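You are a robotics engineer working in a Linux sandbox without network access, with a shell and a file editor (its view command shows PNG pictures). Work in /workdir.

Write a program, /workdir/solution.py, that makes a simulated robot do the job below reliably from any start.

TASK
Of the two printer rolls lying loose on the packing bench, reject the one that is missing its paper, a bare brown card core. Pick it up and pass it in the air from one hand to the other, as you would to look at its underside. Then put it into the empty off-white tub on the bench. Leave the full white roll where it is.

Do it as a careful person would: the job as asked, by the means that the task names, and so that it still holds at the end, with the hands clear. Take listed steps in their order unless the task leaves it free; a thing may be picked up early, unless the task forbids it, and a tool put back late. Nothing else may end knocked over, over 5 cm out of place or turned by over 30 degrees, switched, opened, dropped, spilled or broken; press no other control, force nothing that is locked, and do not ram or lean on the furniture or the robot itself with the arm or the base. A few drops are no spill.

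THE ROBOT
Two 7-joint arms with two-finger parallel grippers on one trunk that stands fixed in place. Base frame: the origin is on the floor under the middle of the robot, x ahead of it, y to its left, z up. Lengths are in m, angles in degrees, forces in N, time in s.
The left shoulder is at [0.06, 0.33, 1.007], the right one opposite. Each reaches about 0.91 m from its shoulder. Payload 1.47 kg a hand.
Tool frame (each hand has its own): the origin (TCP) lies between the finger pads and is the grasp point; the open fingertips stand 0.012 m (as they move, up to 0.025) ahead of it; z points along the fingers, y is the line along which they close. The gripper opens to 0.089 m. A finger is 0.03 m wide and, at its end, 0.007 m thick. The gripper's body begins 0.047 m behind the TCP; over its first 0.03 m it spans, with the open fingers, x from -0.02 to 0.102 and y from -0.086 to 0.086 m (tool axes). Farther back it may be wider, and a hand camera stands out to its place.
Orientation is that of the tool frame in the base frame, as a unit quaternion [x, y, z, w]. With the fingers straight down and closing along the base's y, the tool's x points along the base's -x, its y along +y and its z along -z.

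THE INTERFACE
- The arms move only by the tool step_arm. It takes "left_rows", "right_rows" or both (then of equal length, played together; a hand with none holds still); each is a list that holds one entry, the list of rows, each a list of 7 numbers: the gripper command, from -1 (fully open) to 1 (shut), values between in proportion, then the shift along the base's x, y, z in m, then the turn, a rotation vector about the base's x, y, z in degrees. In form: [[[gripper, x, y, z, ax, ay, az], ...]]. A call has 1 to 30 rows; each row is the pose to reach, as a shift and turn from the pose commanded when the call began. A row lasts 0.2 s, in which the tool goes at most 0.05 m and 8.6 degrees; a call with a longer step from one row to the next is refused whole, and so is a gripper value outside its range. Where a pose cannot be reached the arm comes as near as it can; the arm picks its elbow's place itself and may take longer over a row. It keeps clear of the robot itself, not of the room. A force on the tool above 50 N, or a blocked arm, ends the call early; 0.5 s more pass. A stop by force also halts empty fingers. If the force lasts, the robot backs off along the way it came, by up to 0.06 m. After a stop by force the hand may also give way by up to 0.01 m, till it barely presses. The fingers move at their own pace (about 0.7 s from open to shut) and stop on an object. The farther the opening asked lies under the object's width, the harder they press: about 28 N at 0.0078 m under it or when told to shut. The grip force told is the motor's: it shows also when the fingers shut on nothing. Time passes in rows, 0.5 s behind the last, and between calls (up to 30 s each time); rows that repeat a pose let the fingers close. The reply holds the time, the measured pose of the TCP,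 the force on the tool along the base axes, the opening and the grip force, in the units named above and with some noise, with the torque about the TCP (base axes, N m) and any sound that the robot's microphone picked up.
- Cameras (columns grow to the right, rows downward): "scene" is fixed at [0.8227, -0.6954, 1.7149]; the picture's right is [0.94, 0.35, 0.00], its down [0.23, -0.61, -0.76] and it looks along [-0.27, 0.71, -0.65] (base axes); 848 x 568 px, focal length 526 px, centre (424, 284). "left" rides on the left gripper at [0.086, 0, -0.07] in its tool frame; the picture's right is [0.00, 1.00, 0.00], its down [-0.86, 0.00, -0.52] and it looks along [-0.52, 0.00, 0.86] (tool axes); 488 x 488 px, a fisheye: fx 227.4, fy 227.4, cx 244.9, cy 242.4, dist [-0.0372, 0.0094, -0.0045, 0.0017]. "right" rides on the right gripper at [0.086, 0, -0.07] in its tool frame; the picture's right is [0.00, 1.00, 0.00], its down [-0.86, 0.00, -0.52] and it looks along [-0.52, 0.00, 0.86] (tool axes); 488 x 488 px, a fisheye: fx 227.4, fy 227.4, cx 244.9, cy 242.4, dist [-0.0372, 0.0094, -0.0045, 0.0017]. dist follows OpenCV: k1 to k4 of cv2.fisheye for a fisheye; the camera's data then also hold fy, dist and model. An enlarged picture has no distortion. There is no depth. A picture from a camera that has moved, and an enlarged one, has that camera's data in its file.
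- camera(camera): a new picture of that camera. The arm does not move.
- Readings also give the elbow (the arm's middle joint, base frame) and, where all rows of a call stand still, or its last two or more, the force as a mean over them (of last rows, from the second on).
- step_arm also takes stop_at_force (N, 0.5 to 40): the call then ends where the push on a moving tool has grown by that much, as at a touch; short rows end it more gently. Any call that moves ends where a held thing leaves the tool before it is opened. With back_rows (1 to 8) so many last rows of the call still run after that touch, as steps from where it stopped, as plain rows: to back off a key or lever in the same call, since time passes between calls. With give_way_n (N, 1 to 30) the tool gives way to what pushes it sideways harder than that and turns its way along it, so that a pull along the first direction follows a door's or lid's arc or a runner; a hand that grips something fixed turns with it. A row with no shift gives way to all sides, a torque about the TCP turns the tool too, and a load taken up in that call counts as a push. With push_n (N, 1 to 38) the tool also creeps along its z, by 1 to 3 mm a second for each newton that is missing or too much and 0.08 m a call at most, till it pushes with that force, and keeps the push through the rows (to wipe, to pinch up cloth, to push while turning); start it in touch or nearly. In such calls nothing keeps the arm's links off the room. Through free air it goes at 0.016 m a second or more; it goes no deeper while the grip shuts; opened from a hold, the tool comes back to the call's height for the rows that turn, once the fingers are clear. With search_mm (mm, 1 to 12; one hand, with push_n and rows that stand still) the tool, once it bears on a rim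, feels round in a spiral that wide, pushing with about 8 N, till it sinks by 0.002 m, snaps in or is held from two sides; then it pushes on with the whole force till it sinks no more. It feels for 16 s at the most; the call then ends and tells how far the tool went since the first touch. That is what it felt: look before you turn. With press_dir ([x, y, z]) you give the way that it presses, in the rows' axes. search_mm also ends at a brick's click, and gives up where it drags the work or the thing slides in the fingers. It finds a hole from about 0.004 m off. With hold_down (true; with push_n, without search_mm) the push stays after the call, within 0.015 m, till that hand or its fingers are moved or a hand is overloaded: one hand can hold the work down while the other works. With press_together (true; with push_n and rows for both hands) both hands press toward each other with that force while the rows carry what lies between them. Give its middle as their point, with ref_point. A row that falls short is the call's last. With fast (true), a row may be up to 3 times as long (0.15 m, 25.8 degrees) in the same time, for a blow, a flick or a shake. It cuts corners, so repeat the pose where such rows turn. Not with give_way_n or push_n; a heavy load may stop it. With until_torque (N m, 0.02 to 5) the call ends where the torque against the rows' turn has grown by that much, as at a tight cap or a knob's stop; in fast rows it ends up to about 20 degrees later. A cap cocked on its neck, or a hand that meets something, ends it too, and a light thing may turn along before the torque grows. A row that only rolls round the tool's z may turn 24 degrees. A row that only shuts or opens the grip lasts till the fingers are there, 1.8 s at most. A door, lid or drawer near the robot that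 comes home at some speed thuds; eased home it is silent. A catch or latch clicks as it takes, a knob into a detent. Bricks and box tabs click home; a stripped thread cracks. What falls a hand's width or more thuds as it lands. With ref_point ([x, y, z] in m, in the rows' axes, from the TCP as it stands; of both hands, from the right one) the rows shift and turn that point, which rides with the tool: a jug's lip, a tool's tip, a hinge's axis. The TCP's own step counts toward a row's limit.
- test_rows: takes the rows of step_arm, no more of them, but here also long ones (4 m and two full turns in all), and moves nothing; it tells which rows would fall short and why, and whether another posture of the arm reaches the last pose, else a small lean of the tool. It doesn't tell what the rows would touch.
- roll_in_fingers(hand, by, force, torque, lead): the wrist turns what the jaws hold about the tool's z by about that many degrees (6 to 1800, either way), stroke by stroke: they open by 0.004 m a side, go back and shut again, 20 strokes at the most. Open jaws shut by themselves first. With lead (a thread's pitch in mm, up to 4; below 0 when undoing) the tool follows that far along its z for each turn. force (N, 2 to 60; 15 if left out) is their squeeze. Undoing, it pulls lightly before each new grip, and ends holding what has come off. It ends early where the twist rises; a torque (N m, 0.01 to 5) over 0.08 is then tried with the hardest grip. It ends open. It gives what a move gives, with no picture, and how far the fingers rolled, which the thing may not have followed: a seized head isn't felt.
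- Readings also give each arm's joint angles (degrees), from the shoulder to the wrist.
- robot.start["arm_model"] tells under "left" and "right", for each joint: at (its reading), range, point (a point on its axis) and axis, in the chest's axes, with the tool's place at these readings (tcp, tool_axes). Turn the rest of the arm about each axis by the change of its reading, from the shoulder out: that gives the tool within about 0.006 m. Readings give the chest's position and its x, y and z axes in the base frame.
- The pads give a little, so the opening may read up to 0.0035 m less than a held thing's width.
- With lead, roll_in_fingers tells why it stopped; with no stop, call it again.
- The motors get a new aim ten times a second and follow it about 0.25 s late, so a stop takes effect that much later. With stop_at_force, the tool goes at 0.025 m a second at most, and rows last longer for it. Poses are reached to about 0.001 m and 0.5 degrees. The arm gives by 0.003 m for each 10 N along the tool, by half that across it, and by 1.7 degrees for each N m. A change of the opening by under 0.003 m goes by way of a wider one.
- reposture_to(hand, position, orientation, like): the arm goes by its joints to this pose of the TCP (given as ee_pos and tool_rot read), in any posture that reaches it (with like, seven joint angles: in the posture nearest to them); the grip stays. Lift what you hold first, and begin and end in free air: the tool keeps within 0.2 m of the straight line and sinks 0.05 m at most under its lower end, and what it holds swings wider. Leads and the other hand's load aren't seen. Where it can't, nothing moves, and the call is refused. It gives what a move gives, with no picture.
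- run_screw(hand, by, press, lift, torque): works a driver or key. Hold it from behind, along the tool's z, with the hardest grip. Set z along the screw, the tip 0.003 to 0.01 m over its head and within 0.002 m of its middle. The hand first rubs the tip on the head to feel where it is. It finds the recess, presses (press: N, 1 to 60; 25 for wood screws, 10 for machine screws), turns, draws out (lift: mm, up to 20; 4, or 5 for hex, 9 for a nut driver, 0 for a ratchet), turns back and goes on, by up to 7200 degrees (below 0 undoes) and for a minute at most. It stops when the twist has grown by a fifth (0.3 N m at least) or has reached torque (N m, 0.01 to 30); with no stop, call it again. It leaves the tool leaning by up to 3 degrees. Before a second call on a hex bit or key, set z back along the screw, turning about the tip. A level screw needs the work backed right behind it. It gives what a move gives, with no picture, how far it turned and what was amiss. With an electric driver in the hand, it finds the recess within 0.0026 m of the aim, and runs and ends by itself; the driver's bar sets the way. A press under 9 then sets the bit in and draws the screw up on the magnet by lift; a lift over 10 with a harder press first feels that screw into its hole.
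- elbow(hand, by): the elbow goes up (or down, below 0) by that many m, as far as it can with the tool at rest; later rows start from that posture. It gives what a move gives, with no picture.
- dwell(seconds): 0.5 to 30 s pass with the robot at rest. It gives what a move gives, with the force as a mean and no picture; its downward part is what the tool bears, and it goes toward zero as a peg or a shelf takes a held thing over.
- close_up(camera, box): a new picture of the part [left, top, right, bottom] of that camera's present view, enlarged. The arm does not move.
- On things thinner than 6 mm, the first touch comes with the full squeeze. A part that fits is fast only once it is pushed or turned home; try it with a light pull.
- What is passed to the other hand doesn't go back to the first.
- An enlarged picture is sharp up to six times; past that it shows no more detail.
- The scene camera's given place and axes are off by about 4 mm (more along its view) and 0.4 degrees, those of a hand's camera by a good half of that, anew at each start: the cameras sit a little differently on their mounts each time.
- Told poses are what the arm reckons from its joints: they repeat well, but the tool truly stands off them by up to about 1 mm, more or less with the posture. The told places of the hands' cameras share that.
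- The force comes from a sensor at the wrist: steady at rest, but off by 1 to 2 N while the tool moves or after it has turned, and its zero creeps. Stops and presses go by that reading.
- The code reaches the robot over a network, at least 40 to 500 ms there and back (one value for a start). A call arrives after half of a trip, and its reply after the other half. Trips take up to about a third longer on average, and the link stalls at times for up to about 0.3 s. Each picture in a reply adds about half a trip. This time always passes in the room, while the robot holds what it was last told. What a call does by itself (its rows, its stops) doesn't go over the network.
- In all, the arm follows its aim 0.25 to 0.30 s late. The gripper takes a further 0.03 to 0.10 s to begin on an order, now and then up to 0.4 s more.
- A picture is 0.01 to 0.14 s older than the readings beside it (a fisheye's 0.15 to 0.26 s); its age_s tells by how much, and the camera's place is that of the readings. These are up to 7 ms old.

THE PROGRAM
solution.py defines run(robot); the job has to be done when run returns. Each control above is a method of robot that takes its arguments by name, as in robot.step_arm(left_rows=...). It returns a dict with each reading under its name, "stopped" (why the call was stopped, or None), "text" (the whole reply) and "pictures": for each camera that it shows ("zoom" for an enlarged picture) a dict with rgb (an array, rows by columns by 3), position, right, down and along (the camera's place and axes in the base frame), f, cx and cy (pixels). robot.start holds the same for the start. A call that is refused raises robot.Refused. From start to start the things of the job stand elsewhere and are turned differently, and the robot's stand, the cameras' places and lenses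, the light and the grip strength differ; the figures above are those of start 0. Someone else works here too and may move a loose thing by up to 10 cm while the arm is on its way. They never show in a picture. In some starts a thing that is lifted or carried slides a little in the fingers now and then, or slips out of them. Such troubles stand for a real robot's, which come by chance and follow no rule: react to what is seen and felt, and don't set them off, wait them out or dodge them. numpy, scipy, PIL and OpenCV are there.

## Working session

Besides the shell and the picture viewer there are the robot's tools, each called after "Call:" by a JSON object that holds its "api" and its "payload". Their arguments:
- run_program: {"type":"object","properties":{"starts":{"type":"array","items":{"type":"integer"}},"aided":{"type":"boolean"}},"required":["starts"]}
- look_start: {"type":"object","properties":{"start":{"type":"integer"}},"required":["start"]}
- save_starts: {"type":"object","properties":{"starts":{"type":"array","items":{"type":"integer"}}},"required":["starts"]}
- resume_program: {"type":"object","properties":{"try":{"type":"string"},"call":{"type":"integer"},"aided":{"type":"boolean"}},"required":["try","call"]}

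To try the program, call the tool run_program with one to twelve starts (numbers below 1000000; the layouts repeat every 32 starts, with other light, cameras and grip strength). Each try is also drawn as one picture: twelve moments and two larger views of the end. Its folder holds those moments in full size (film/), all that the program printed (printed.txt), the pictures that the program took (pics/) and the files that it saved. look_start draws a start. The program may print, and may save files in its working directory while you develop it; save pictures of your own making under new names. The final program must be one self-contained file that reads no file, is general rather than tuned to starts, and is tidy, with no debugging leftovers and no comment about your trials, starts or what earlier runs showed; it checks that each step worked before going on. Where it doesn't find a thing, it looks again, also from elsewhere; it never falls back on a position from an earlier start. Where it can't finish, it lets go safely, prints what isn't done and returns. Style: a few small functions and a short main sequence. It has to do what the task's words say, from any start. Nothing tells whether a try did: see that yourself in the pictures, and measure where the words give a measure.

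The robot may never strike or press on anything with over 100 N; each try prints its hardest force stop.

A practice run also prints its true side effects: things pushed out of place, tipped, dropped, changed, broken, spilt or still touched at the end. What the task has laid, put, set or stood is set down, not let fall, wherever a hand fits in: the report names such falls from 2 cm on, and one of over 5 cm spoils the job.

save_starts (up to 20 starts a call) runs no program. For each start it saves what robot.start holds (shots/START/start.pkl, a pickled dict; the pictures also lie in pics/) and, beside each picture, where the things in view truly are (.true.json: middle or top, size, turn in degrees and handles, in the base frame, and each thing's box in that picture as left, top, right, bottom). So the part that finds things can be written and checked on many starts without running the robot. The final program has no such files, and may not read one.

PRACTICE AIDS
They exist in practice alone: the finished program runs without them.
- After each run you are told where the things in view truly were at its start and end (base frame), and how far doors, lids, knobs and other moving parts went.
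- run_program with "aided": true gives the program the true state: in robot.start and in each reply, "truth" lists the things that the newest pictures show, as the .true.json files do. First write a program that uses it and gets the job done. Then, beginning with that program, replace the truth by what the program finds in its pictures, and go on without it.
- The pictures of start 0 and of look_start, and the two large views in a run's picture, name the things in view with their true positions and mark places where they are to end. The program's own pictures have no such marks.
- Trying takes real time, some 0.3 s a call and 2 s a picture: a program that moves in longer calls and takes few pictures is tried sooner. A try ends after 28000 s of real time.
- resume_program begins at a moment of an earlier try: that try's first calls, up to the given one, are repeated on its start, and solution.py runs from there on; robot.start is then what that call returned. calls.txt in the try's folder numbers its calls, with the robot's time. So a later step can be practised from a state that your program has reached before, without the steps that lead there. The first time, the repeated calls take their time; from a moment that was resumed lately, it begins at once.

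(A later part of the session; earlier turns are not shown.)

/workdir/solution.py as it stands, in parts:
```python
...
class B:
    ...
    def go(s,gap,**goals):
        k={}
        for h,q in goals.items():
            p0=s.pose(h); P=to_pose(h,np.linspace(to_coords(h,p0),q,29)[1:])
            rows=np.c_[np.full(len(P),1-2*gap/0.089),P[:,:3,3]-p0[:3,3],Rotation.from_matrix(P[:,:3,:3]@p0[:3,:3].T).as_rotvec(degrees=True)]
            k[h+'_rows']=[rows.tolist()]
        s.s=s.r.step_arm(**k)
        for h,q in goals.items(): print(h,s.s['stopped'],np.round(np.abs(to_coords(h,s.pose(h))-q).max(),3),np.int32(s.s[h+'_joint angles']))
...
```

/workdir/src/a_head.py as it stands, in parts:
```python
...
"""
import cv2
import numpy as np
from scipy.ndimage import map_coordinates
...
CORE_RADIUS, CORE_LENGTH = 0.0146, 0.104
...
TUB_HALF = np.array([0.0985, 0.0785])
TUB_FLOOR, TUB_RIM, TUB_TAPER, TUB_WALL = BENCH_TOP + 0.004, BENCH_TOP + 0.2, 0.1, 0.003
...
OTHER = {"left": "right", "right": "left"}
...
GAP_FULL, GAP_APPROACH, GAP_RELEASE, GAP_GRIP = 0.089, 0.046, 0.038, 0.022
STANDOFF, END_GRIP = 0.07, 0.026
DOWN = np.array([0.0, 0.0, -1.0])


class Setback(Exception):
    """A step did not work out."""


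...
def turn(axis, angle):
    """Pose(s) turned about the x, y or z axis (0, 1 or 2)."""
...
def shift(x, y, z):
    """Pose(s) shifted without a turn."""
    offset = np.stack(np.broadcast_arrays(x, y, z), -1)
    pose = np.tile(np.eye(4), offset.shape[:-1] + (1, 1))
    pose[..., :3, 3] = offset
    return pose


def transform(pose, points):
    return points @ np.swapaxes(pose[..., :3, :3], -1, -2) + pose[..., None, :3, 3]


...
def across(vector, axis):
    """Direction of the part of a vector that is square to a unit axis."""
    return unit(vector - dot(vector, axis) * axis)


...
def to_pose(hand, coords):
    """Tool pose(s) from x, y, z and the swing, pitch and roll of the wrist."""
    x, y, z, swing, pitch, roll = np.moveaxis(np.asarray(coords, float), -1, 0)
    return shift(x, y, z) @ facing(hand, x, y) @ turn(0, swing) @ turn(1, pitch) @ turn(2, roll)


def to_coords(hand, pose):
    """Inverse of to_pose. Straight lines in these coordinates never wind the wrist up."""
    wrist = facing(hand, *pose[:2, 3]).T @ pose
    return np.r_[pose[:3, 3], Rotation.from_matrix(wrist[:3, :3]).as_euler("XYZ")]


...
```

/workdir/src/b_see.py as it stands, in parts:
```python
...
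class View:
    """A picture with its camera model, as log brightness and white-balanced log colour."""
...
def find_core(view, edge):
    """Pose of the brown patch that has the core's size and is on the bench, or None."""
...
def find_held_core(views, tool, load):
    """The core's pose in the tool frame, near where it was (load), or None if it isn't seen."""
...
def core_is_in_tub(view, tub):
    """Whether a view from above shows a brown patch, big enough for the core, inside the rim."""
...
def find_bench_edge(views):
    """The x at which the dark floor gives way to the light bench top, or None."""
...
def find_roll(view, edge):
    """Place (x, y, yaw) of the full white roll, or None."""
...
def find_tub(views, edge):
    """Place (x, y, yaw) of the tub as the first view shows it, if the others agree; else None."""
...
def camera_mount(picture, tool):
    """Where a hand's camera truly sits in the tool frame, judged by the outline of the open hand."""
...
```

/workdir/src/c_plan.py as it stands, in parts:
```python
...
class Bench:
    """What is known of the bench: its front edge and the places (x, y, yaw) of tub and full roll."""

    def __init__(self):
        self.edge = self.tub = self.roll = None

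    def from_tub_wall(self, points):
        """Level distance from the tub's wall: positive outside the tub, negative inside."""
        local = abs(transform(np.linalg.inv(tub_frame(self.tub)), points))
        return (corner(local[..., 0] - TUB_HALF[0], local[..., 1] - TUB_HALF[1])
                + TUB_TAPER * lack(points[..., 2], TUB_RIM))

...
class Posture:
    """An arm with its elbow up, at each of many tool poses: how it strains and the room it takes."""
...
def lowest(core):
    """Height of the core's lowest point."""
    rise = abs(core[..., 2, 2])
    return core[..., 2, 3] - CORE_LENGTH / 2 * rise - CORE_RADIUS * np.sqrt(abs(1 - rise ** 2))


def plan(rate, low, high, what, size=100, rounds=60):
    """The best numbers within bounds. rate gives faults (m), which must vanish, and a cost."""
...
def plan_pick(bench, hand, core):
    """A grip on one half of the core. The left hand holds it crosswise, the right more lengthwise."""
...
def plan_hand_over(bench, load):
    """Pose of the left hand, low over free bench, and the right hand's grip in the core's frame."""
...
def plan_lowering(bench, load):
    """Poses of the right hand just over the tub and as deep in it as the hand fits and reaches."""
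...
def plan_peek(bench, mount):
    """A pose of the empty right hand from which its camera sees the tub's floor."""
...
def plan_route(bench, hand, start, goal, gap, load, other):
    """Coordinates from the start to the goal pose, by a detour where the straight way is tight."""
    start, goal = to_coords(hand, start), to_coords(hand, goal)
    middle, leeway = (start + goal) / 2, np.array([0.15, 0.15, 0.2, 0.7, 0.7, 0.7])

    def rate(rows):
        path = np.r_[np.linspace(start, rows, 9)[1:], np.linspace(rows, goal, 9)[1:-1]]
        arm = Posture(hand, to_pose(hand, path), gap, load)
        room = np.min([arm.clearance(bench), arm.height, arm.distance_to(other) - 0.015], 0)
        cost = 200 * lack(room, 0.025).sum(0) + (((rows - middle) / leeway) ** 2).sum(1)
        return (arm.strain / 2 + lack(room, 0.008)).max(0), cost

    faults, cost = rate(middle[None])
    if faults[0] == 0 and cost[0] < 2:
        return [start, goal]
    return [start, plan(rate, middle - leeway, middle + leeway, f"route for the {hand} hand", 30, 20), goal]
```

```bash
cd /workdir && python3 - <<'E'
import re
p='src/c_plan.py'; s=open(p).read()
s=s.replace('''        """Level distance from the tub's wall: positive outside the tub, negative inside."""
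''','''        """Level distance from the tub's wall: positive outside the tub, negative inside."""
        if self.tub is None:
            return np.inf
''')
s=s.replace('''    def __init__(self):
        self.edge = self.tub = self.roll = None
''','''    def __init__(self, edge):
        self.edge, self.tub, self.roll = edge, None, None
''')
s=s.replace('''    """Coordinates from the start to the goal pose, by a detour where the straight way is tight."""''','''    """The poses to pass between start and goal: none, or a detour where the straight way is tight."""''')
s=s.replace('''        return [start, goal]
    return [start, plan(rate, middle - leeway, middle + leeway, f"route for the {hand} hand", 30, 20), goal]
''','''        return []
    return [to_pose(hand, plan(rate, middle - leeway, middle + leeway, f"route for the {hand} hand", 30, 20))]
''')
open(p,'w').write(s)
E
cat > src/d_move.py <<'E'
# ---------------------------------------------------------------- moving

def apart(a, b):
    """Distance and angle between poses."""
    step = np.linalg.inv(a) @ b
    return np.linalg.norm(step[..., :3, 3], axis=-1), Rotation.from_matrix(step[..., :3, :3]).magnitude()


def eased_line(hand, start, goal):
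    """One tool pose per row from start to goal, setting out and arriving gently."""
    first, last = to_coords(hand, start), to_coords(hand, goal)
    for count in itertools.count(3):
        shares = (1 - np.cos(np.linspace(0, np.pi, count)))[:, None] / 2
        poses = to_pose(hand, first + shares * (last - first))
        distances, angles = apart(poses[:-1], poses[1:])
        if distances.max() < ROW_SHIFT and angles.max() < ROW_TURN:
            return poses[1:]


class Arms:
    """Both arms: their newest readings, checked moves, and what each hand holds."""

    def __init__(self, robot):
        self.robot, self.readings = robot, robot.start
        self.gap = dict.fromkeys(OTHER, GAP_FULL)
        self.load = dict.fromkeys(OTHER)  # the core's pose in the tool frame, z toward its free end
        self.mount = {hand: camera_mount(robot.start["pictures"][hand], self.pose(hand)) for hand in OTHER}

    def pose(self, hand):
        pose = shift(*self.readings[f"{hand}_ee_pos"])
        pose[:3, :3] = Rotation.from_quat(self.readings[f"{hand}_tool_rot"]).as_matrix()
        return pose

    def look(self, camera):
        picture = self.robot.camera(camera=camera)["pictures"][camera]
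        return View(picture, self.pose(camera), self.mount[camera]) if camera in OTHER else View(picture)

    def feels_core(self, hand):
        return (abs(self.readings[f"{hand}_finger_gap"] - 2 * CORE_RADIUS) < 0.005
                and self.readings[f"{hand}_finger_force"] > 3)

    def rows(self, hand, poses):
        now = self.pose(hand)
        turns = Rotation.from_matrix(poses[:, :3, :3] @ now[:3, :3].T).as_rotvec(degrees=True)
        grip = np.full(len(poses), 1 - 2 * self.gap[hand] / GAP_FULL)
        return {f"{hand}_rows": [np.c_[grip, poses[:, :3, 3] - now[:3, 3], turns].tolist()]}

    def set_gap(self, hand, gap):
        self.gap[hand] = gap
        self.readings = self.robot.step_arm(**self.rows(hand, np.array([self.pose(hand)] * 3)))

    def grip(self, hand, core):
        self.set_gap(hand, GAP_GRIP)
        if not self.feels_core(hand):
            self.let_go(hand, GAP_APPROACH)
            raise Setback(f"the {hand} hand did not get hold of the core")
        self.load[hand] = np.linalg.inv(self.pose(hand)) @ core

    def let_go(self, hand, gap):
        self.load[hand] = None
        self.set_gap(hand, gap)

    def move(self, hand, goal, **options):
        """Goes straight to the goal. False if a touch ended the move early."""
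        poses = eased_line(hand, self.pose(hand), goal)
        for part in np.array_split(poses, (len(poses) + 29) // 30):
            self.readings = self.robot.step_arm(**self.rows(hand, part), **options)
            for holder, load in self.load.items():
                if load is not None and not self.feels_core(holder):
                    self.load[holder] = None
                    raise Setback(f"the core slipped out of the {holder} hand")
            if self.readings["stopped"]:
                return False
        distance, angle = apart(self.pose(hand), goal)
        return distance < 0.005 and angle < 0.05

    def travel(self, bench, hand, goal):
        """Goes to the goal through free air."""
        other = Posture(OTHER[hand], self.pose(OTHER[hand]), self.gap[OTHER[hand]], self.load[OTHER[hand]])
        for pose in plan_route(bench, hand, self.pose(hand), goal, self.gap[hand], self.load[hand], other) + [goal]:
            if not self.move(hand, pose):
                raise Setback(f"the {hand} hand did not arrive")

    def back_off(self, hand):
        self.move(hand, self.pose(hand) @ BACK)


E
cat > src/e_job.py <<'E'
# ---------------------------------------------------------------- the job

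def first_found(results):
    return next((result for result in results if result is not None), None)


def look_out(bench, hand, number=0):
    return to_pose(hand, (bench.edge - 0.1, LOOK_OUTS[number][hand], TUB_RIM + 0.14, 0, 0.8, 0))


def same_way(core, like):
    """The core's pose with its z and its x turned the way of another pose of it."""
    axis = core[:3, 2] * np.sign(core[:3, 2] @ like[:3, 2])
    side = across(like[:3, 0], axis)
    return np.r_[np.c_[side, np.cross(axis, side), axis, core[:3, 3]], core[3:]]


def drift(core, before):
    """How far the core's ends are from where they were."""
    ends = np.array([[0, 0, -CORE_LENGTH / 2], [0, 0, CORE_LENGTH / 2]])
    return np.linalg.norm(transform(same_way(core, before), ends) - transform(before, ends), axis=1).max()


def survey(arms, bench, hand):
    """Finds the tub, the full roll and the core, from other look-outs if need be. Gives the core's pose."""
    for number in range(len(LOOK_OUTS)):
        for side in ("right", "left"):
            arms.travel(bench, side, look_out(bench, side, number))
            arms.set_gap(side, GAP_FULL)
        views = {camera: arms.look(camera) for camera in (hand, OTHER[hand], "scene")}
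        tub = find_tub([views["right"], views["scene"]], bench.edge)
        roll = first_found(find_roll(views[camera], bench.edge) for camera in ("left", "scene"))
        core = first_found(find_core(view, bench.edge) for view in views.values())
        bench.tub, bench.roll = first_found([tub, bench.tub]), first_found([roll, bench.roll])
        LOG('survey', tub=tub, roll=roll, core=core)
        if all(thing is not None for thing in (tub, roll, core)):
            return core
    raise Setback("the core, the full roll and the tub are not all to be seen on the bench")


def pick_up(arms, bench, hand, core):
    """Goes over the core, follows it if it has been moved, grips it and lifts it."""
    arms.set_gap(hand, GAP_APPROACH)
    for _ in range(3):
        expected, grip = core, plan_pick(bench, hand, core)
        arms.travel(bench, hand, grip @ BACK)
        core = find_core(arms.look(hand), bench.edge)
        LOG('standoff', core=core)
        if core is None or drift(core, expected) < 0.006:
            break
    if core is None or drift(core, expected) >= 0.006:
        raise Setback("the core is no longer where it was seen")
    core = same_way(core, expected)
    grip = core @ np.linalg.inv(expected) @ grip
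    try:
        if not arms.move(hand, grip, stop_at_force=TOUCH):
            raise Setback("the hand touched something on its way down to the core")
        seen = find_core(arms.look(hand), bench.edge)
        LOG('at grip', core=seen)
        if seen is None or drift(seen, core) > 0.007:
            raise Setback("the core is not between the fingers")
        arms.grip(hand, core if core[:3, 2] @ (core[:3, 3] - (grip @ shift(0, 0, 0.012))[:3, 3]) > 0 else core @ turn(0, np.pi))
    finally:
        arms.move(hand, grip @ BACK)


def check_load(arms, hand, views):
    """Sees how the core sits in the hand now. Gives how far it has slid."""
    load = find_held_core(views, arms.pose(hand), arms.load[hand])
    LOG('held ' + hand, core=None if load is None else arms.pose(hand) @ load)
    if load is None:
        raise Setback(f"the core is not to be seen in the {hand} hand")
    slid, arms.load[hand] = drift(load, arms.load[hand]), load
    return slid


def check_tub(arms, bench, view):
    """Sees where the tub stands now. Gives how far that is from where it was thought to be."""
    tub = find_tub([view, arms.look("scene")], bench.edge)
    LOG('tub', tub=tub)
    if tub is None:
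        raise Setback("the tub is not to be seen")
    change, bench.tub = tub - bench.tub, tub
    return np.hypot(*change[:2]) + TUB_HALF[1] * abs(np.sin(change[2]))


def hand_over(arms, bench):
    """Passes the core in the air from the left hand to the right one, which takes it by its end."""
    check_tub(arms, bench, arms.look("right"))
    check_load(arms, "left", [arms.look("left")])
    offer, grip = plan_hand_over(bench, arms.load["left"])
    arms.travel(bench, "left", offer)
    arms.set_gap("right", GAP_APPROACH)
    for _ in range(3):
        arms.travel(bench, "right", arms.pose("left") @ arms.load["left"] @ grip @ BACK)
        if check_load(arms, "left", [arms.look("left"), arms.look("right")]) < 0.004:
            break
    core = arms.pose("left") @ arms.load["left"]
    try:
        if not arms.move("right", core @ grip, stop_at_force=TOUCH):
            raise Setback("the right hand touched something on its way to the core")
        arms.grip("right", core)
    except Setback:
        arms.move("right", core @ grip @ BACK)
        raise
    arms.let_go("left", GAP_APPROACH)
    arms.passed = True
    arms.back_off("left")
    arms.travel(bench, "left", look_out(bench, "left"))


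def put_in_tub(arms, bench):
    """Lowers the core into the tub till it touches down or the hand can go no deeper, and lets go."""
    for _ in range(4):
        entry, release = plan_lowering(bench, arms.load["right"])
        arms.travel(bench, "right", entry)
        view = arms.look("right")
        if max(check_tub(arms, bench, view), check_load(arms, "right", [view])) < 0.004:
            break
    try:
        arms.move("right", release, stop_at_force=TOUCH)
        LOG('release', core=arms.pose('right') @ arms.load['right'], gap=lowest(arms.pose('right') @ arms.load['right']) - TUB_FLOOR)
        arms.let_go("right", GAP_RELEASE)
    finally:
        arms.move("right", entry)


def see_core_in_tub(arms, bench):
    arms.travel(bench, "right", plan_peek(bench, arms.mount["right"]))
    arms.set_gap("right", GAP_FULL)
    found = core_is_in_tub(arms.look("right"), bench.tub)
    LOG('peek', areas=DBG['intub'])
    return found


def run(robot):
    arms = Arms(robot)
    arms.passed = False
    bench = Bench(find_bench_edge([View(picture) for picture in robot.start["pictures"].values()]))
    for _ in range(ATTEMPTS):
        hand = "right" if arms.passed else "left"
        try:
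            if arms.load[hand] is None:
                if arms.passed and see_core_in_tub(arms, bench):
                    arms.travel(bench, "right", look_out(bench, "right"))
                    print("Done: the core was passed from hand to hand and is in the tub.")
                    return
                pick_up(arms, bench, hand, survey(arms, bench, hand))
            if not arms.passed:
                hand_over(arms, bench)
            put_in_tub(arms, bench)
        except (Setback, robot.Refused) as trouble:
            print(f"Setback: {trouble}.")
    print("Not done.")
E
python3 - <<'E'
p='/workdir/src/a_head.py'; s=open(p).read()
s=s.replace('import cv2\n','import itertools\n\nimport cv2\n')
s=s.replace('''DOWN = np.array([0.0, 0.0, -1.0])
''','''DOWN = np.array([0.0, 0.0, -1.0])
BACK = np.array([[1, 0, 0, 0], [0, 1, 0, 0], [0, 0, 1, -STANDOFF], [0, 0, 0, 1]])
ROW_SHIFT, ROW_TURN, TOUCH = 0.035, np.radians(7.5), 6
LOOK_OUTS = [{"left": 0.3, "right": -0.2}, {"left": 0.12, "right": -0.35}, {"left": 0.45, "right": -0.1}]
ATTEMPTS = 6
''')
open(p,'w').write(s)
E
cat > dev/wrap.py <<'E'

# ---- dev wrapper
import pickle, time
DBG = {}; TRUTH = {}; CLOCK = [0]; REC = []
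np.set_printoptions(precision=2, suppress=True, linewidth=250)
def LOG(what, **things):
    out = '%5.1f %s:' % (CLOCK[0], what)
    for key, v in things.items():
        name = {'core': 'spent card core', 'tub': 'white tub', 'roll': 'paper roll'}.get(key)
        if v is None or name is None:
            out += ' %s=%s' % (key, v if v is None else np.round(v, 3)); continue
        if v.ndim == 2: p, yaw = v[:3, 3], np.arctan2(v[1, 2], v[0, 2])
        else: p, yaw = v[:2], v[2]
        if name in TRUTH:
            t = TRUTH[name]
            out += ' %s err%s' % (key, np.rint(np.r_[1000 * (p - t['centre'][:len(p)]), (np.degrees(yaw) - t['yaw'] + 90) % 180 - 90]).astype(int).tolist())
        else: out += ' %s at%s' % (key, np.rint(np.r_[1000 * p, np.degrees(yaw)]).astype(int).tolist())
        if key == 'tub': out += str(np.array([f[1] for f in DBG['fit']]))
    if what.startswith('held'): out += ' misfit %.1f' % (1000 * DBG.get('held', -1))
    open('log.txt', 'a').write(out + '\n')
class Spy:
    def __init__(s, r):
        s.r, s.start, s.Refused, s.last = r, r.start, r.Refused, r.start
    def __getattr__(s, name):
        def call(**k):
            o = getattr(s.r, name)(**k)
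            for t in o.get('truth') or []: TRUTH[t['name']] = t
            CLOCK[0] = o.get('time_s', CLOCK[0])
            if name == 'step_arm':
                s.last = o
                heard = [l for l in o['text'].splitlines() if 'heard' in l]
                h = 'left' if 'left_rows' in k else 'right'
                open('moves.txt', 'a').write('%5.1f %s n%d %s %s f%s gaps %s %s %s %s %s %s %s\n' % (CLOCK[0], h, len(k[h + '_rows'][0]), o[h + '_ee_pos'], np.int32(o[h + '_joint angles']), o[h + '_contact_force'], o['left_finger_gap'], o['left_finger_force'], o['right_finger_gap'], o['right_finger_force'], o['stopped'], heard, [(t['centre'], t['yaw'], t['tilt']) for t in o.get('truth') or [] if t['name'] in ('spent card core', 'white tub')]))
                if o['stopped'] or heard: print('%.1f' % CLOCK[0], h, str(o['stopped'])[:90], heard)
            if name == 'camera':
                REC.append(dict(camera=k['camera'], t=CLOCK[0], picture=o['pictures'][k['camera']], truth=o.get('truth'), readings={a: b for a, b in s.last.items() if a.startswith(('left_', 'right_'))}))
            return o
        return call
_run = run
def run(robot):
    t0 = time.process_time()
    try: _run(Spy(robot))
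    finally:
        for r in REC: r['picture'] = {a: (cv2.imencode('.png', b)[1] if a == 'rgb' else b) for a, b in r['picture'].items()}
        pickle.dump(dict(start={a: b for a, b in robot.start.items()}, rec=REC), open('rec.pkl', 'wb'))
        print('t %.0f cpu %.0f' % (CLOCK[0], time.process_time() - t0))
E
cat > dev/build.sh <<'E'
cd /workdir; cat src/a_head.py <(echo) src/b_see.py <(echo) src/c_plan.py src/d_move.py src/e_job.py dev/wrap.py > solution.py; python3 -c "import solution"
E
bash dev/build.sh; df -h /workdir | tail -1
```

```text
/dev/vda        252G  1.8G   80G   3% /
```

Call:
{"api": "run_program", "payload": {"starts": [17,0,3], "aided": true}}

```text
start 17: the program ran to its end; ended at 121 s after 52 calls; force stops 0; side effects: none; picture: runs/009_start17/film.png
truly, at the start (base frame, m): spent card core middle [0.613, 0.138, 0.895], turned 45.0 degrees; white tub middle [0.665, -0.191, 0.98], turned 62.0 degrees
truly, at the end (base frame, m): spent card core middle [0.681, -0.207, 0.936], turned -59.0 degrees; white tub middle [0.665, -0.191, 0.98], turned 62.0 degrees; paper roll middle [0.62, 0.423, 0.92], turned -90.0 degrees
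truly, parts that move: print button slides from 0 (shut) to 5 (open) mm: -0 at the start, -0 to -0 on the way, -0 at the end; printer lid turns from 0 (shut) to 100 (open) degrees: -0 at the start, -0 to -0 on the way, -0 at the end; main switch turns from 0 (shut) to 90 (open) degrees: 90 at the start, 90 to 90 on the way, 90 at the end; start button slides from 0 (shut) to 5 (open) mm: -0 at the start, -0 to -0 on the way, -0 at the end; stop button slides from 0 (shut) to 5 (open) mm: -0 at the start, -0 to -0 on the way, -0 at the end
Done: the core was passed from hand to hand and is in the tub.
t 121 cpu 17

start 0: the program ran to its end; ended at 101 s after 44 calls; force stops 0; side effects: none; picture: runs/009_start0/film.png
truly, at the start (base frame, m): spent card core middle [0.829, 0.23, 0.895], turned 58.0 degrees; white tub middle [0.749, -0.226, 0.98], turned -152.0 degrees
truly, at the end (base frame, m): spent card core middle [0.777, -0.225, 0.936], turned -104.0 degrees; white tub middle [0.749, -0.226, 0.98], turned -152.0 degrees; paper roll middle [0.821, 0.4, 0.92], turned -90.0 degrees
truly, parts that move: print button slides from 0 (shut) to 5 (open) mm: -0 at the start, -0 to -0 on the way, -0 at the end; printer lid turns from 0 (shut) to 100 (open) degrees: -0 at the start, -0 to -0 on the way, -0 at the end; start button slides from 0 (shut) to 5 (open) mm: -0 at the start, -0 to -0 on the way, -0 at the end; main switch turns from 0 (shut) to 90 (open) degrees: 90 at the start, 90 to 90 on the way, 90 at the end; emergency stop button slides from 0 (shut) to 13 (open) mm: 0 at the start, 0 to 0 on the way, 0 at the end; stop button slides from 0 (shut) to 5 (open) mm: -0 at the start, -0 to -0 on the way, -0 at the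 end
Done: the core was passed from hand to hand and is in the tub.
t 101 cpu 10

start 3: the program ran to its end; ended at 112 s after 41 calls; force stops 0; side effects: none; picture: runs/009_start3/film.png
truly, at the start (base frame, m): spent card core middle [0.579, 0.195, 0.895], turned -56.0 degrees; white tub middle [0.582, -0.175, 0.98], turned 78.0 degrees
truly, at the end (base frame, m): spent card core middle [0.605, -0.175, 0.936], turned -27.0 degrees; white tub middle [0.582, -0.175, 0.98], turned 78.0 degrees; paper roll middle [0.654, 0.35, 0.92], turned -90.0 degrees
truly, parts that move: print button slides from 0 (shut) to 5 (open) mm: -0 at the start, -0 to -0 on the way, -0 at the end; kitchen scale tare button slides from 0 (shut) to 2 (open) mm: -0 at the start, -0 to -0 on the way, -0 at the end; printer lid turns from 0 (shut) to 100 (open) degrees: -0 at the start, -0 to -0 on the way, -0 at the end; start button slides from 0 (shut) to 5 (open) mm: -0 at the start, -0 to -0 on the way, -0 at the end; main switch turns from 0 (shut) to 90 (open) degrees: 90 at the start, 90 to 90 on the way, 90 at the end; stop button slides from 0 (shut) to 5 (open) mm: -0 at the start, -0 to -0 on the way, -0 at the end
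Done: the core was passed from hand to hand and is in the tub.
t 112 cpu 11
```

View /workdir/runs/009_start17/film.png

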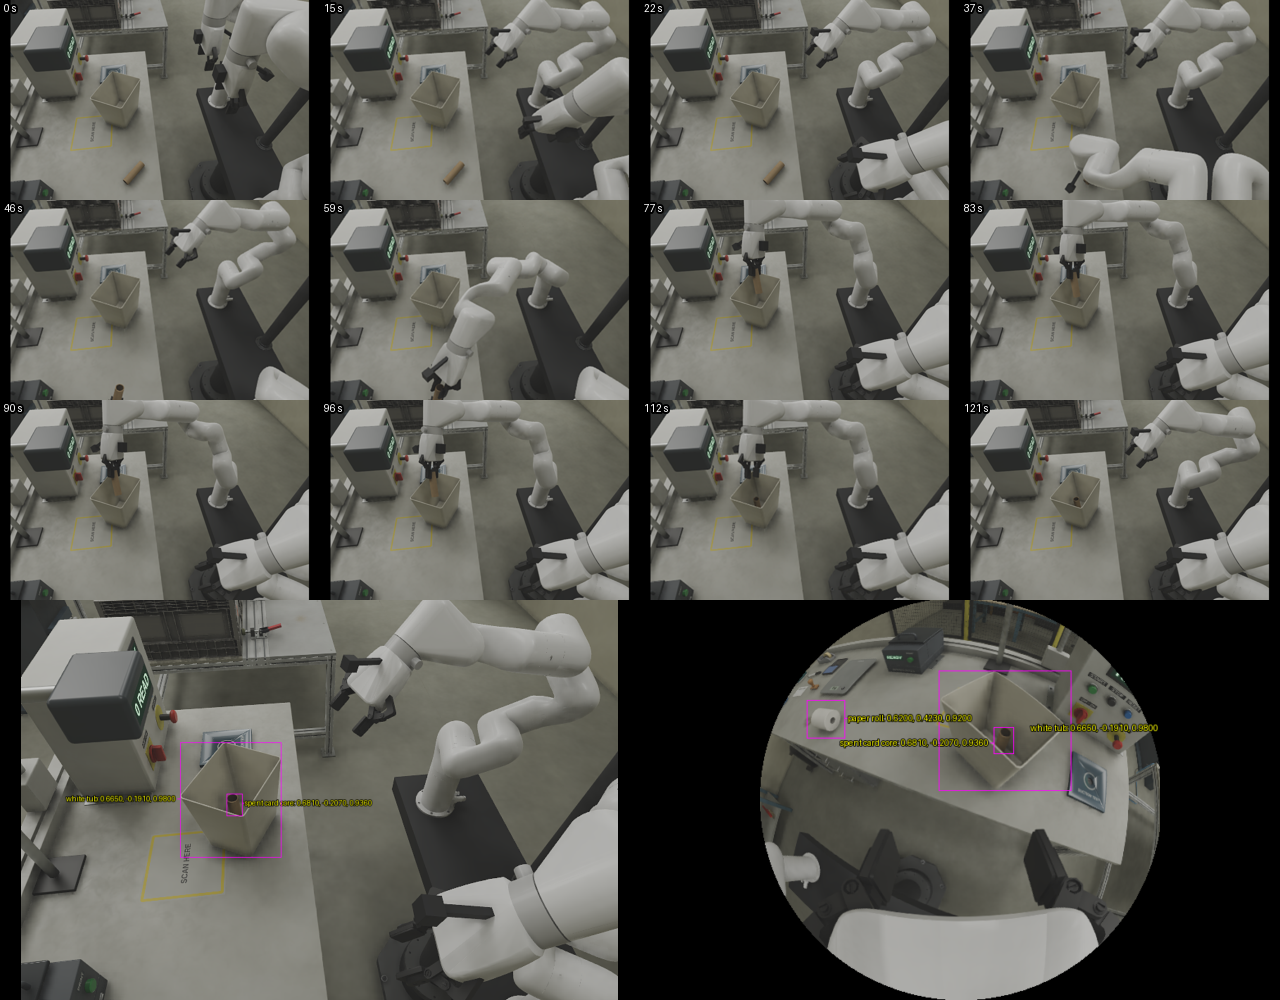

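```bash
cd /workdir/runs; for d in 009_*; do echo $d; cat $d/log.txt; done; cut -c1-200 009_start17/moves.txt
```

```text
009_start0
 20.6 survey: tub err[-1, -2, 0][0.63 0.72] roll err[0, -2, 3] core err[0, 3, 0, 0]
 31.2 standoff: core err[0, 0, 0, 0]
 34.8 at grip: core err[0, 0, 0, 0]
 37.9 tub: tub err[-1, -2, 0][0.63 0.74]
 37.9 held left: core err[-2, -3, 2, 0] misfit 0.3
 58.7 held left: core err[0, -1, 0, -1] misfit 0.6
 60.0 held left: core err[-1, -1, 0, -1] misfit 1.2
 79.7 tub: tub err[0, -1, 0][0.63 0.6 ]
 79.7 held right: core err[0, -3, 1, 0] misfit 0.6
 89.4 release: core err[1, -1, 2, -7] gap=0.002
 99.0 peek: areas=[2.09]
009_start17
 20.9 survey: tub err[-1, -1, 0][0.5  0.53] roll err[0, -1, 3] core err[0, 2, 0, 0]
 30.5 standoff: core err[-1, 0, 0, 0]
 34.6 at grip: core err[0, 0, 0, 0]
 38.1 tub: tub err[-1, -1, 0][0.5  0.53]
 38.1 held left: core err[1, 1, 2, -1] misfit 0.5
 53.3 held left: core err[1, 0, 0, -2] misfit 0.6
 76.6 tub: tub err[0, -1, 0][0.52 0.48]
 76.6 held right: core err[-2, -1, 3, -6] misfit 1.3
 82.1 tub: tub err[0, -1, 0][0.54 0.48]
 82.1 held right: core err[1, -4, 3, 2] misfit 1.5
 89.0 tub: tub err[1, 0, 0][0.54 0.49]
 89.0 held right: core err[-1, -1, 1, -5] misfit 1.1
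 95.1 tub: tub err[0, -1, 0][0.61 0.47]
 95.1 held right: core err[2, -10, 10, 0] misfit 2.1
106.1 release: core err[3, 2, 13, -2] gap=0.013
117.6 peek: areas=[2.06]
009_start3
 21.9 survey: tub err[1, 0, 1][0.57 0.59] roll err[2, 0, 1] core err[1, 1, 0, 0]
 32.3 standoff: core err[0, 0, 0, 0]
 36.7 at grip: core err[0, -1, 0, 0]
 40.4 tub: tub err[1, 0, 1][0.57 0.56]
 40.4 held left: core err[-1, 0, 0, 0] misfit 0.1
 61.1 held left: core err[0, 0, 0, 0] misfit 0.5
 85.5 tub: tub err[2, 1, 0][0.39 0.55]
 85.5 held right: core err[2, -1, -1, 2] misfit 0.5
 96.8 release: core err[3, 2, 3, -5] gap=0.003
108.6 peek: areas=[1.98]
  4.8 right n18 [0.3539, -0.1579, 1.244] [ 20 -37   5 111   5  82 -70] f[0.1, 0.0, 0.0] gaps 0.089 0.0 0.089 0.1 None [] [([0.613, 0.138, 0.895], 45.0, 17), ([0.665, -0.191, 0.98], 62.0, 0)]
  9.0 right n17 [0.4023, -0.2004, 1.2203] [  0 -53  11 135  21  52 -16] f[0.1, -0.1, 0.0] gaps 0.089 0.1 0.089 0.1 None [] [([0.613, 0.138, 0.895], 45.0, 17), ([0.665, -0.191, 0.98], 62.0, 0)]
 10.3 right n3 [0.4023, -0.2003, 1.2203] [  0 -53  11 135  21  52 -16] f[0.0, -0.2, 0.1] gaps 0.089 0.1 0.089 0.0 None [] [([0.613, 0.138, 0.895], 45.0, 17), ([0.665, -0.191, 0.98], 62.0, 0)]
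 14.9 left n19 [0.3526, 0.2021, 1.2576] [ 16 -39   3 109   4  86 -72] f[-0.1, 2.1, -0.6] gaps 0.089 0.0 0.089 0.2 None [] [([0.613, 0.138, 0.895], 45.0, 17), ([0.665, -0.191, 0.98], 62.0, 0)]
 19.5 left n19 [0.4022, 0.3003, 1.2203] [-11 -57   8 137  16  54 -13] f[-0.2, 3.6, -1.5] gaps 0.089 0.1 0.089 0.0 None [] [([0.613, 0.138, 0.895], 45.0, 17), ([0.665, -0.191, 0.98], 62.0, 0)]
 20.9 left n3 [0.4021, 0.3003, 1.2204] [-11 -57   8 137  16  54 -13] f[-0.2, 3.7, -1.5] gaps 0.089 0.2 0.089 0.0 None [] [([0.613, 0.138, 0.895], 45.0, 17), ([0.665, -0.191, 0.98], 62.0, 0)]
 25.7 left n3 [0.4021, 0.3003, 1.2204] [-11 -57   8 137  16  54 -13] f[-0.4, 3.3, -1.5] gaps 0.0461 0.1 0.089 0.2 None [] [([0.613, 0.138, 0.895], 45.0, 17), ([0.665, -0.191, 0.98], 62.0, 0)]
 30.5 left n17 [0.6288, 0.155, 0.9755] [-10  28  36  82 -17  74  71] f[-0.6, 2.8, -0.2] gaps 0.0461 0.0 0.089 0.2 None [] [([0.613, 0.138, 0.895], 45.0, 17), ([0.665, -0.191, 0.98], 62.0, 0)]
 34.6 left n2 [0.6279, 0.1547, 0.9064] [-11  31  36  90 -19  64  74] f[-0.3, -0.1, -0.2] gaps 0.0461 0.0 0.089 0.1 None [] [([0.613, 0.138, 0.895], 45.0, 17), ([0.665, -0.191, 0.98], 62.0, 0)]
 36.8 left n3 [0.6278, 0.1547, 0.9067] [-11  31  36  90 -19  64  74] f[-0.5, 0.0, -0.1] gaps 0.0291 21.3 0.089 0.0 None [] [([0.612, 0.138, 0.895], 46.0, 13), ([0.665, -0.191, 0.98], 62.0, 0)]
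 38.1 left n2 [0.6279, 0.1537, 0.9755] [-10  28  36  82 -17  74  73] f[-0.1, 0.0, 0.0] gaps 0.0291 21.0 0.089 0.0 None [] [([0.612, 0.137, 0.964], 46.0, 13), ([0.665, -0.191, 0.98], 62.0, 0)]
 46.3 left n15 [0.6717, 0.2853, 0.9976] [-43  52  46  69  29  86  57] f[0.2, -1.7, 0.0] gaps 0.0291 21.5 0.089 0.1 None [] [([0.664, 0.266, 1.013], 52.0, 70), ([0.665, -0.191, 0.98], 62.0, 0)]
 48.1 right n3 [0.4022, -0.2003, 1.2203] [  0 -53  11 135  20  52 -16] f[0.0, 0.0, 0.1] gaps 0.0288 21.2 0.0464 0.0 None [] [([0.664, 0.266, 1.013], 52.0, 70), ([0.665, -0.191, 0.98], 62.0, 0)]
 53.3 right n22 [0.6155, 0.2147, 1.1066] [ 23  36  32  66 -25  39  16] f[-0.1, -0.1, -0.1] gaps 0.0288 21.3 0.0464 0.1 None [] [([0.663, 0.266, 1.013], 52.0, 70), ([0.665, -0.191, 0.98], 62.0, 0)]
 57.6 right n2 [0.6475, 0.2464, 1.057] [ 30  50  29  51 -27  41  14] f[0.1, -0.2, 0.0] gaps 0.0288 21.2 0.0464 0.0 None [] [([0.663, 0.266, 1.013], 51.0, 70), ([0.665, -0.191, 0.98], 62.0, 0)]
 59.5 right n3 [0.6472, 0.2464, 1.0569] [ 29  50  29  51 -27  41  14] f[-0.1, 0.3, 0.5] gaps 0.0288 20.8 0.0288 23.6 None [] [([0.663, 0.266, 1.013], 52.0, 70), ([0.665, -0.191, 0.98], 62.0, 0)]
 61.0 left n3 [0.6713, 0.2851, 0.9974] [-43  52  46  69  29  86  57] f[0.0, -1.7, 0.2] gaps 0.0454 0.0 0.0291 24.4 None [] [([0.664, 0.266, 1.013], 51.0, 70), ([0.665, -0.191, 0.98], 62.0, 0)]
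 62.4 left n3 [0.6767, 0.3494, 1.0248] [-41  58  44  51  27  98  61] f[0.0, -1.6, 0.5] gaps 0.0454 0.1 0.0291 24.1 None [] [([0.664, 0.266, 1.013], 51.0, 70), ([0.665, -0.191, 0.98], 62.0, 0)]
 68.6 left n27 [0.4026, 0.3, 1.2204] [-55 -67  22 133  52  76 -41] f[0.4, 0.5, -0.4] gaps 0.0454 0.0 0.0291 24.0 None [] [([0.664, 0.266, 1.013], 51.0, 70), ([0.665, -0.191, 0.98], 62.0, 0)]
 73.6 right n14 [0.5903, 0.0321, 1.2203] [-20  16  52  80  27  57  30] f[0.0, -0.1, 0.0] gaps 0.0454 0.0 0.0291 24.1 None [] [([0.588, 0.072, 1.187], 96.0, 58), ([0.665, -0.191, 0.98], 62.0, 0)]
 76.6 right n11 [0.6538, -0.1881, 1.1943] [-19  27  37  55   8  88  47] f[0.1, 0.2, 0.1] gaps 0.0454 0.0 0.0291 24.1 None [] [([0.651, -0.159, 1.152], 98.0, 81), ([0.665, -0.191, 0.98], 62.0, 0)]
 80.9 right n2 [0.6496, -0.1729, 1.2244] [-21  30  39  50  18  90  54] f[0.4, -0.2, 0.1] gaps 0.0454 0.1 0.0291 24.0 None [] [([0.645, -0.135, 1.19], 98.0, 83), ([0.665, -0.191, 0.98], 62.0, 0)]
 82.1 right n2 [0.661, -0.176, 1.1881] [-21  28  40  57  11  85  54] f[-0.1, 0.0, 0.5] gaps 0.0454 0.0 0.0291 24.1 None [] [([0.659, -0.143, 1.149], 95.0, 83), ([0.665, -0.191, 0.98], 62.0, 0)]
 87.6 right n2 [0.6502, -0.1682, 1.2201] [-27  22  42  64  19  79  52] f[0.2, -0.4, 0.0] gaps 0.0454 0.1 0.0291 23.8 None [] [([0.651, -0.131, 1.184], 90.0, 78), ([0.665, -0.191, 0.98], 62.0, 0)]
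 89.0 right n2 [0.6589, -0.1817, 1.1913] [-19  30  39  52   7  89  47] f[0.1, -0.3, 0.4] gaps 0.0454 0.2 0.0291 23.4 None [] [([0.655, -0.152, 1.15], 99.0, 81), ([0.665, -0.191, 0.98], 62.0, 0)]
 93.9 right n4 [0.6297, -0.1793, 1.2362] [-33  14  42  72  28  78  48] f[0.4, 0.2, 0.0] gaps 0.0454 0.0 0.0291 23.8 None [] [([0.633, -0.141, 1.202], 87.0, 77), ([0.665, -0.191, 0.98], 62.0, 0)]
 95.1 right n2 [0.665, -0.1758, 1.1924] [-20  27  39  56   9  84  55] f[0.0, -0.5, 1.3] gaps 0.0454 0.0 0.0291 24.2 None [] [([0.665, -0.144, 1.152], 92.0, 82), ([0.665, -0.191, 0.98], 62.0, 0)]
106.1 right n17 [0.6729, -0.2005, 0.9881] [-22  22  41  94 -20  52  -4] f[-0.3, 0.3, 3.5] gaps 0.0454 0.0 0.0291 24.2 None [] [([0.677, -0.203, 0.937], -49.0, 93), ([0.665, -0.191, 0.98], 62.0, 0)]
107.7 right n3 [0.6729, -0.2017, 0.9861] [-23  22  41  95 -20  52  -4] f[-0.3, 0.0, -0.1] gaps 0.0454 0.0 0.0384 0.1 None [] [([0.679, -0.205, 0.937], -51.0, 92), ([0.665, -0.191, 0.98], 62.0, 0)]
111.8 right n17 [0.6652, -0.1752, 1.1906] [-19  27  37  57  10  84  55] f[-0.1, 0.0, -0.1] gaps 0.0454 0.0 0.0384 0.0 None [] [([0.681, -0.207, 0.936], -59.0, 90), ([0.665, -0.191, 0.98], 62.0, 0)]
115.8 right n15 [0.6237, -0.2023, 1.1461] [-30  -2  42 100   2  52  -1] f[-0.1, 0.1, 0.3] gaps 0.0454 0.1 0.0384 0.1 None [] [([0.681, -0.207, 0.936], -59.0, 90), ([0.665, -0.191, 0.98], 62.0, 0)]
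117.6 right n3 [0.6235, -0.202, 1.1453] [-30  -2  42 100   2  52  -1] f[-0.1, 0.1, -0.1] gaps 0.0454 0.1 0.089 0.0 None [] [([0.681, -0.207, 0.936], -59.0, 90), ([0.665, -0.191, 0.98], 62.0, 0)]
121.0 right n11 [0.4021, -0.2007, 1.2202] [-13 -56  17 135  32  56 -25] f[0.1, 0.0, -0.2] gaps 0.0454 0.0 0.089 0.1 None [] [([0.681, -0.207, 0.936], -59.0, 90), ([0.665, -0.191, 0.98], 62.0, 0)]
```

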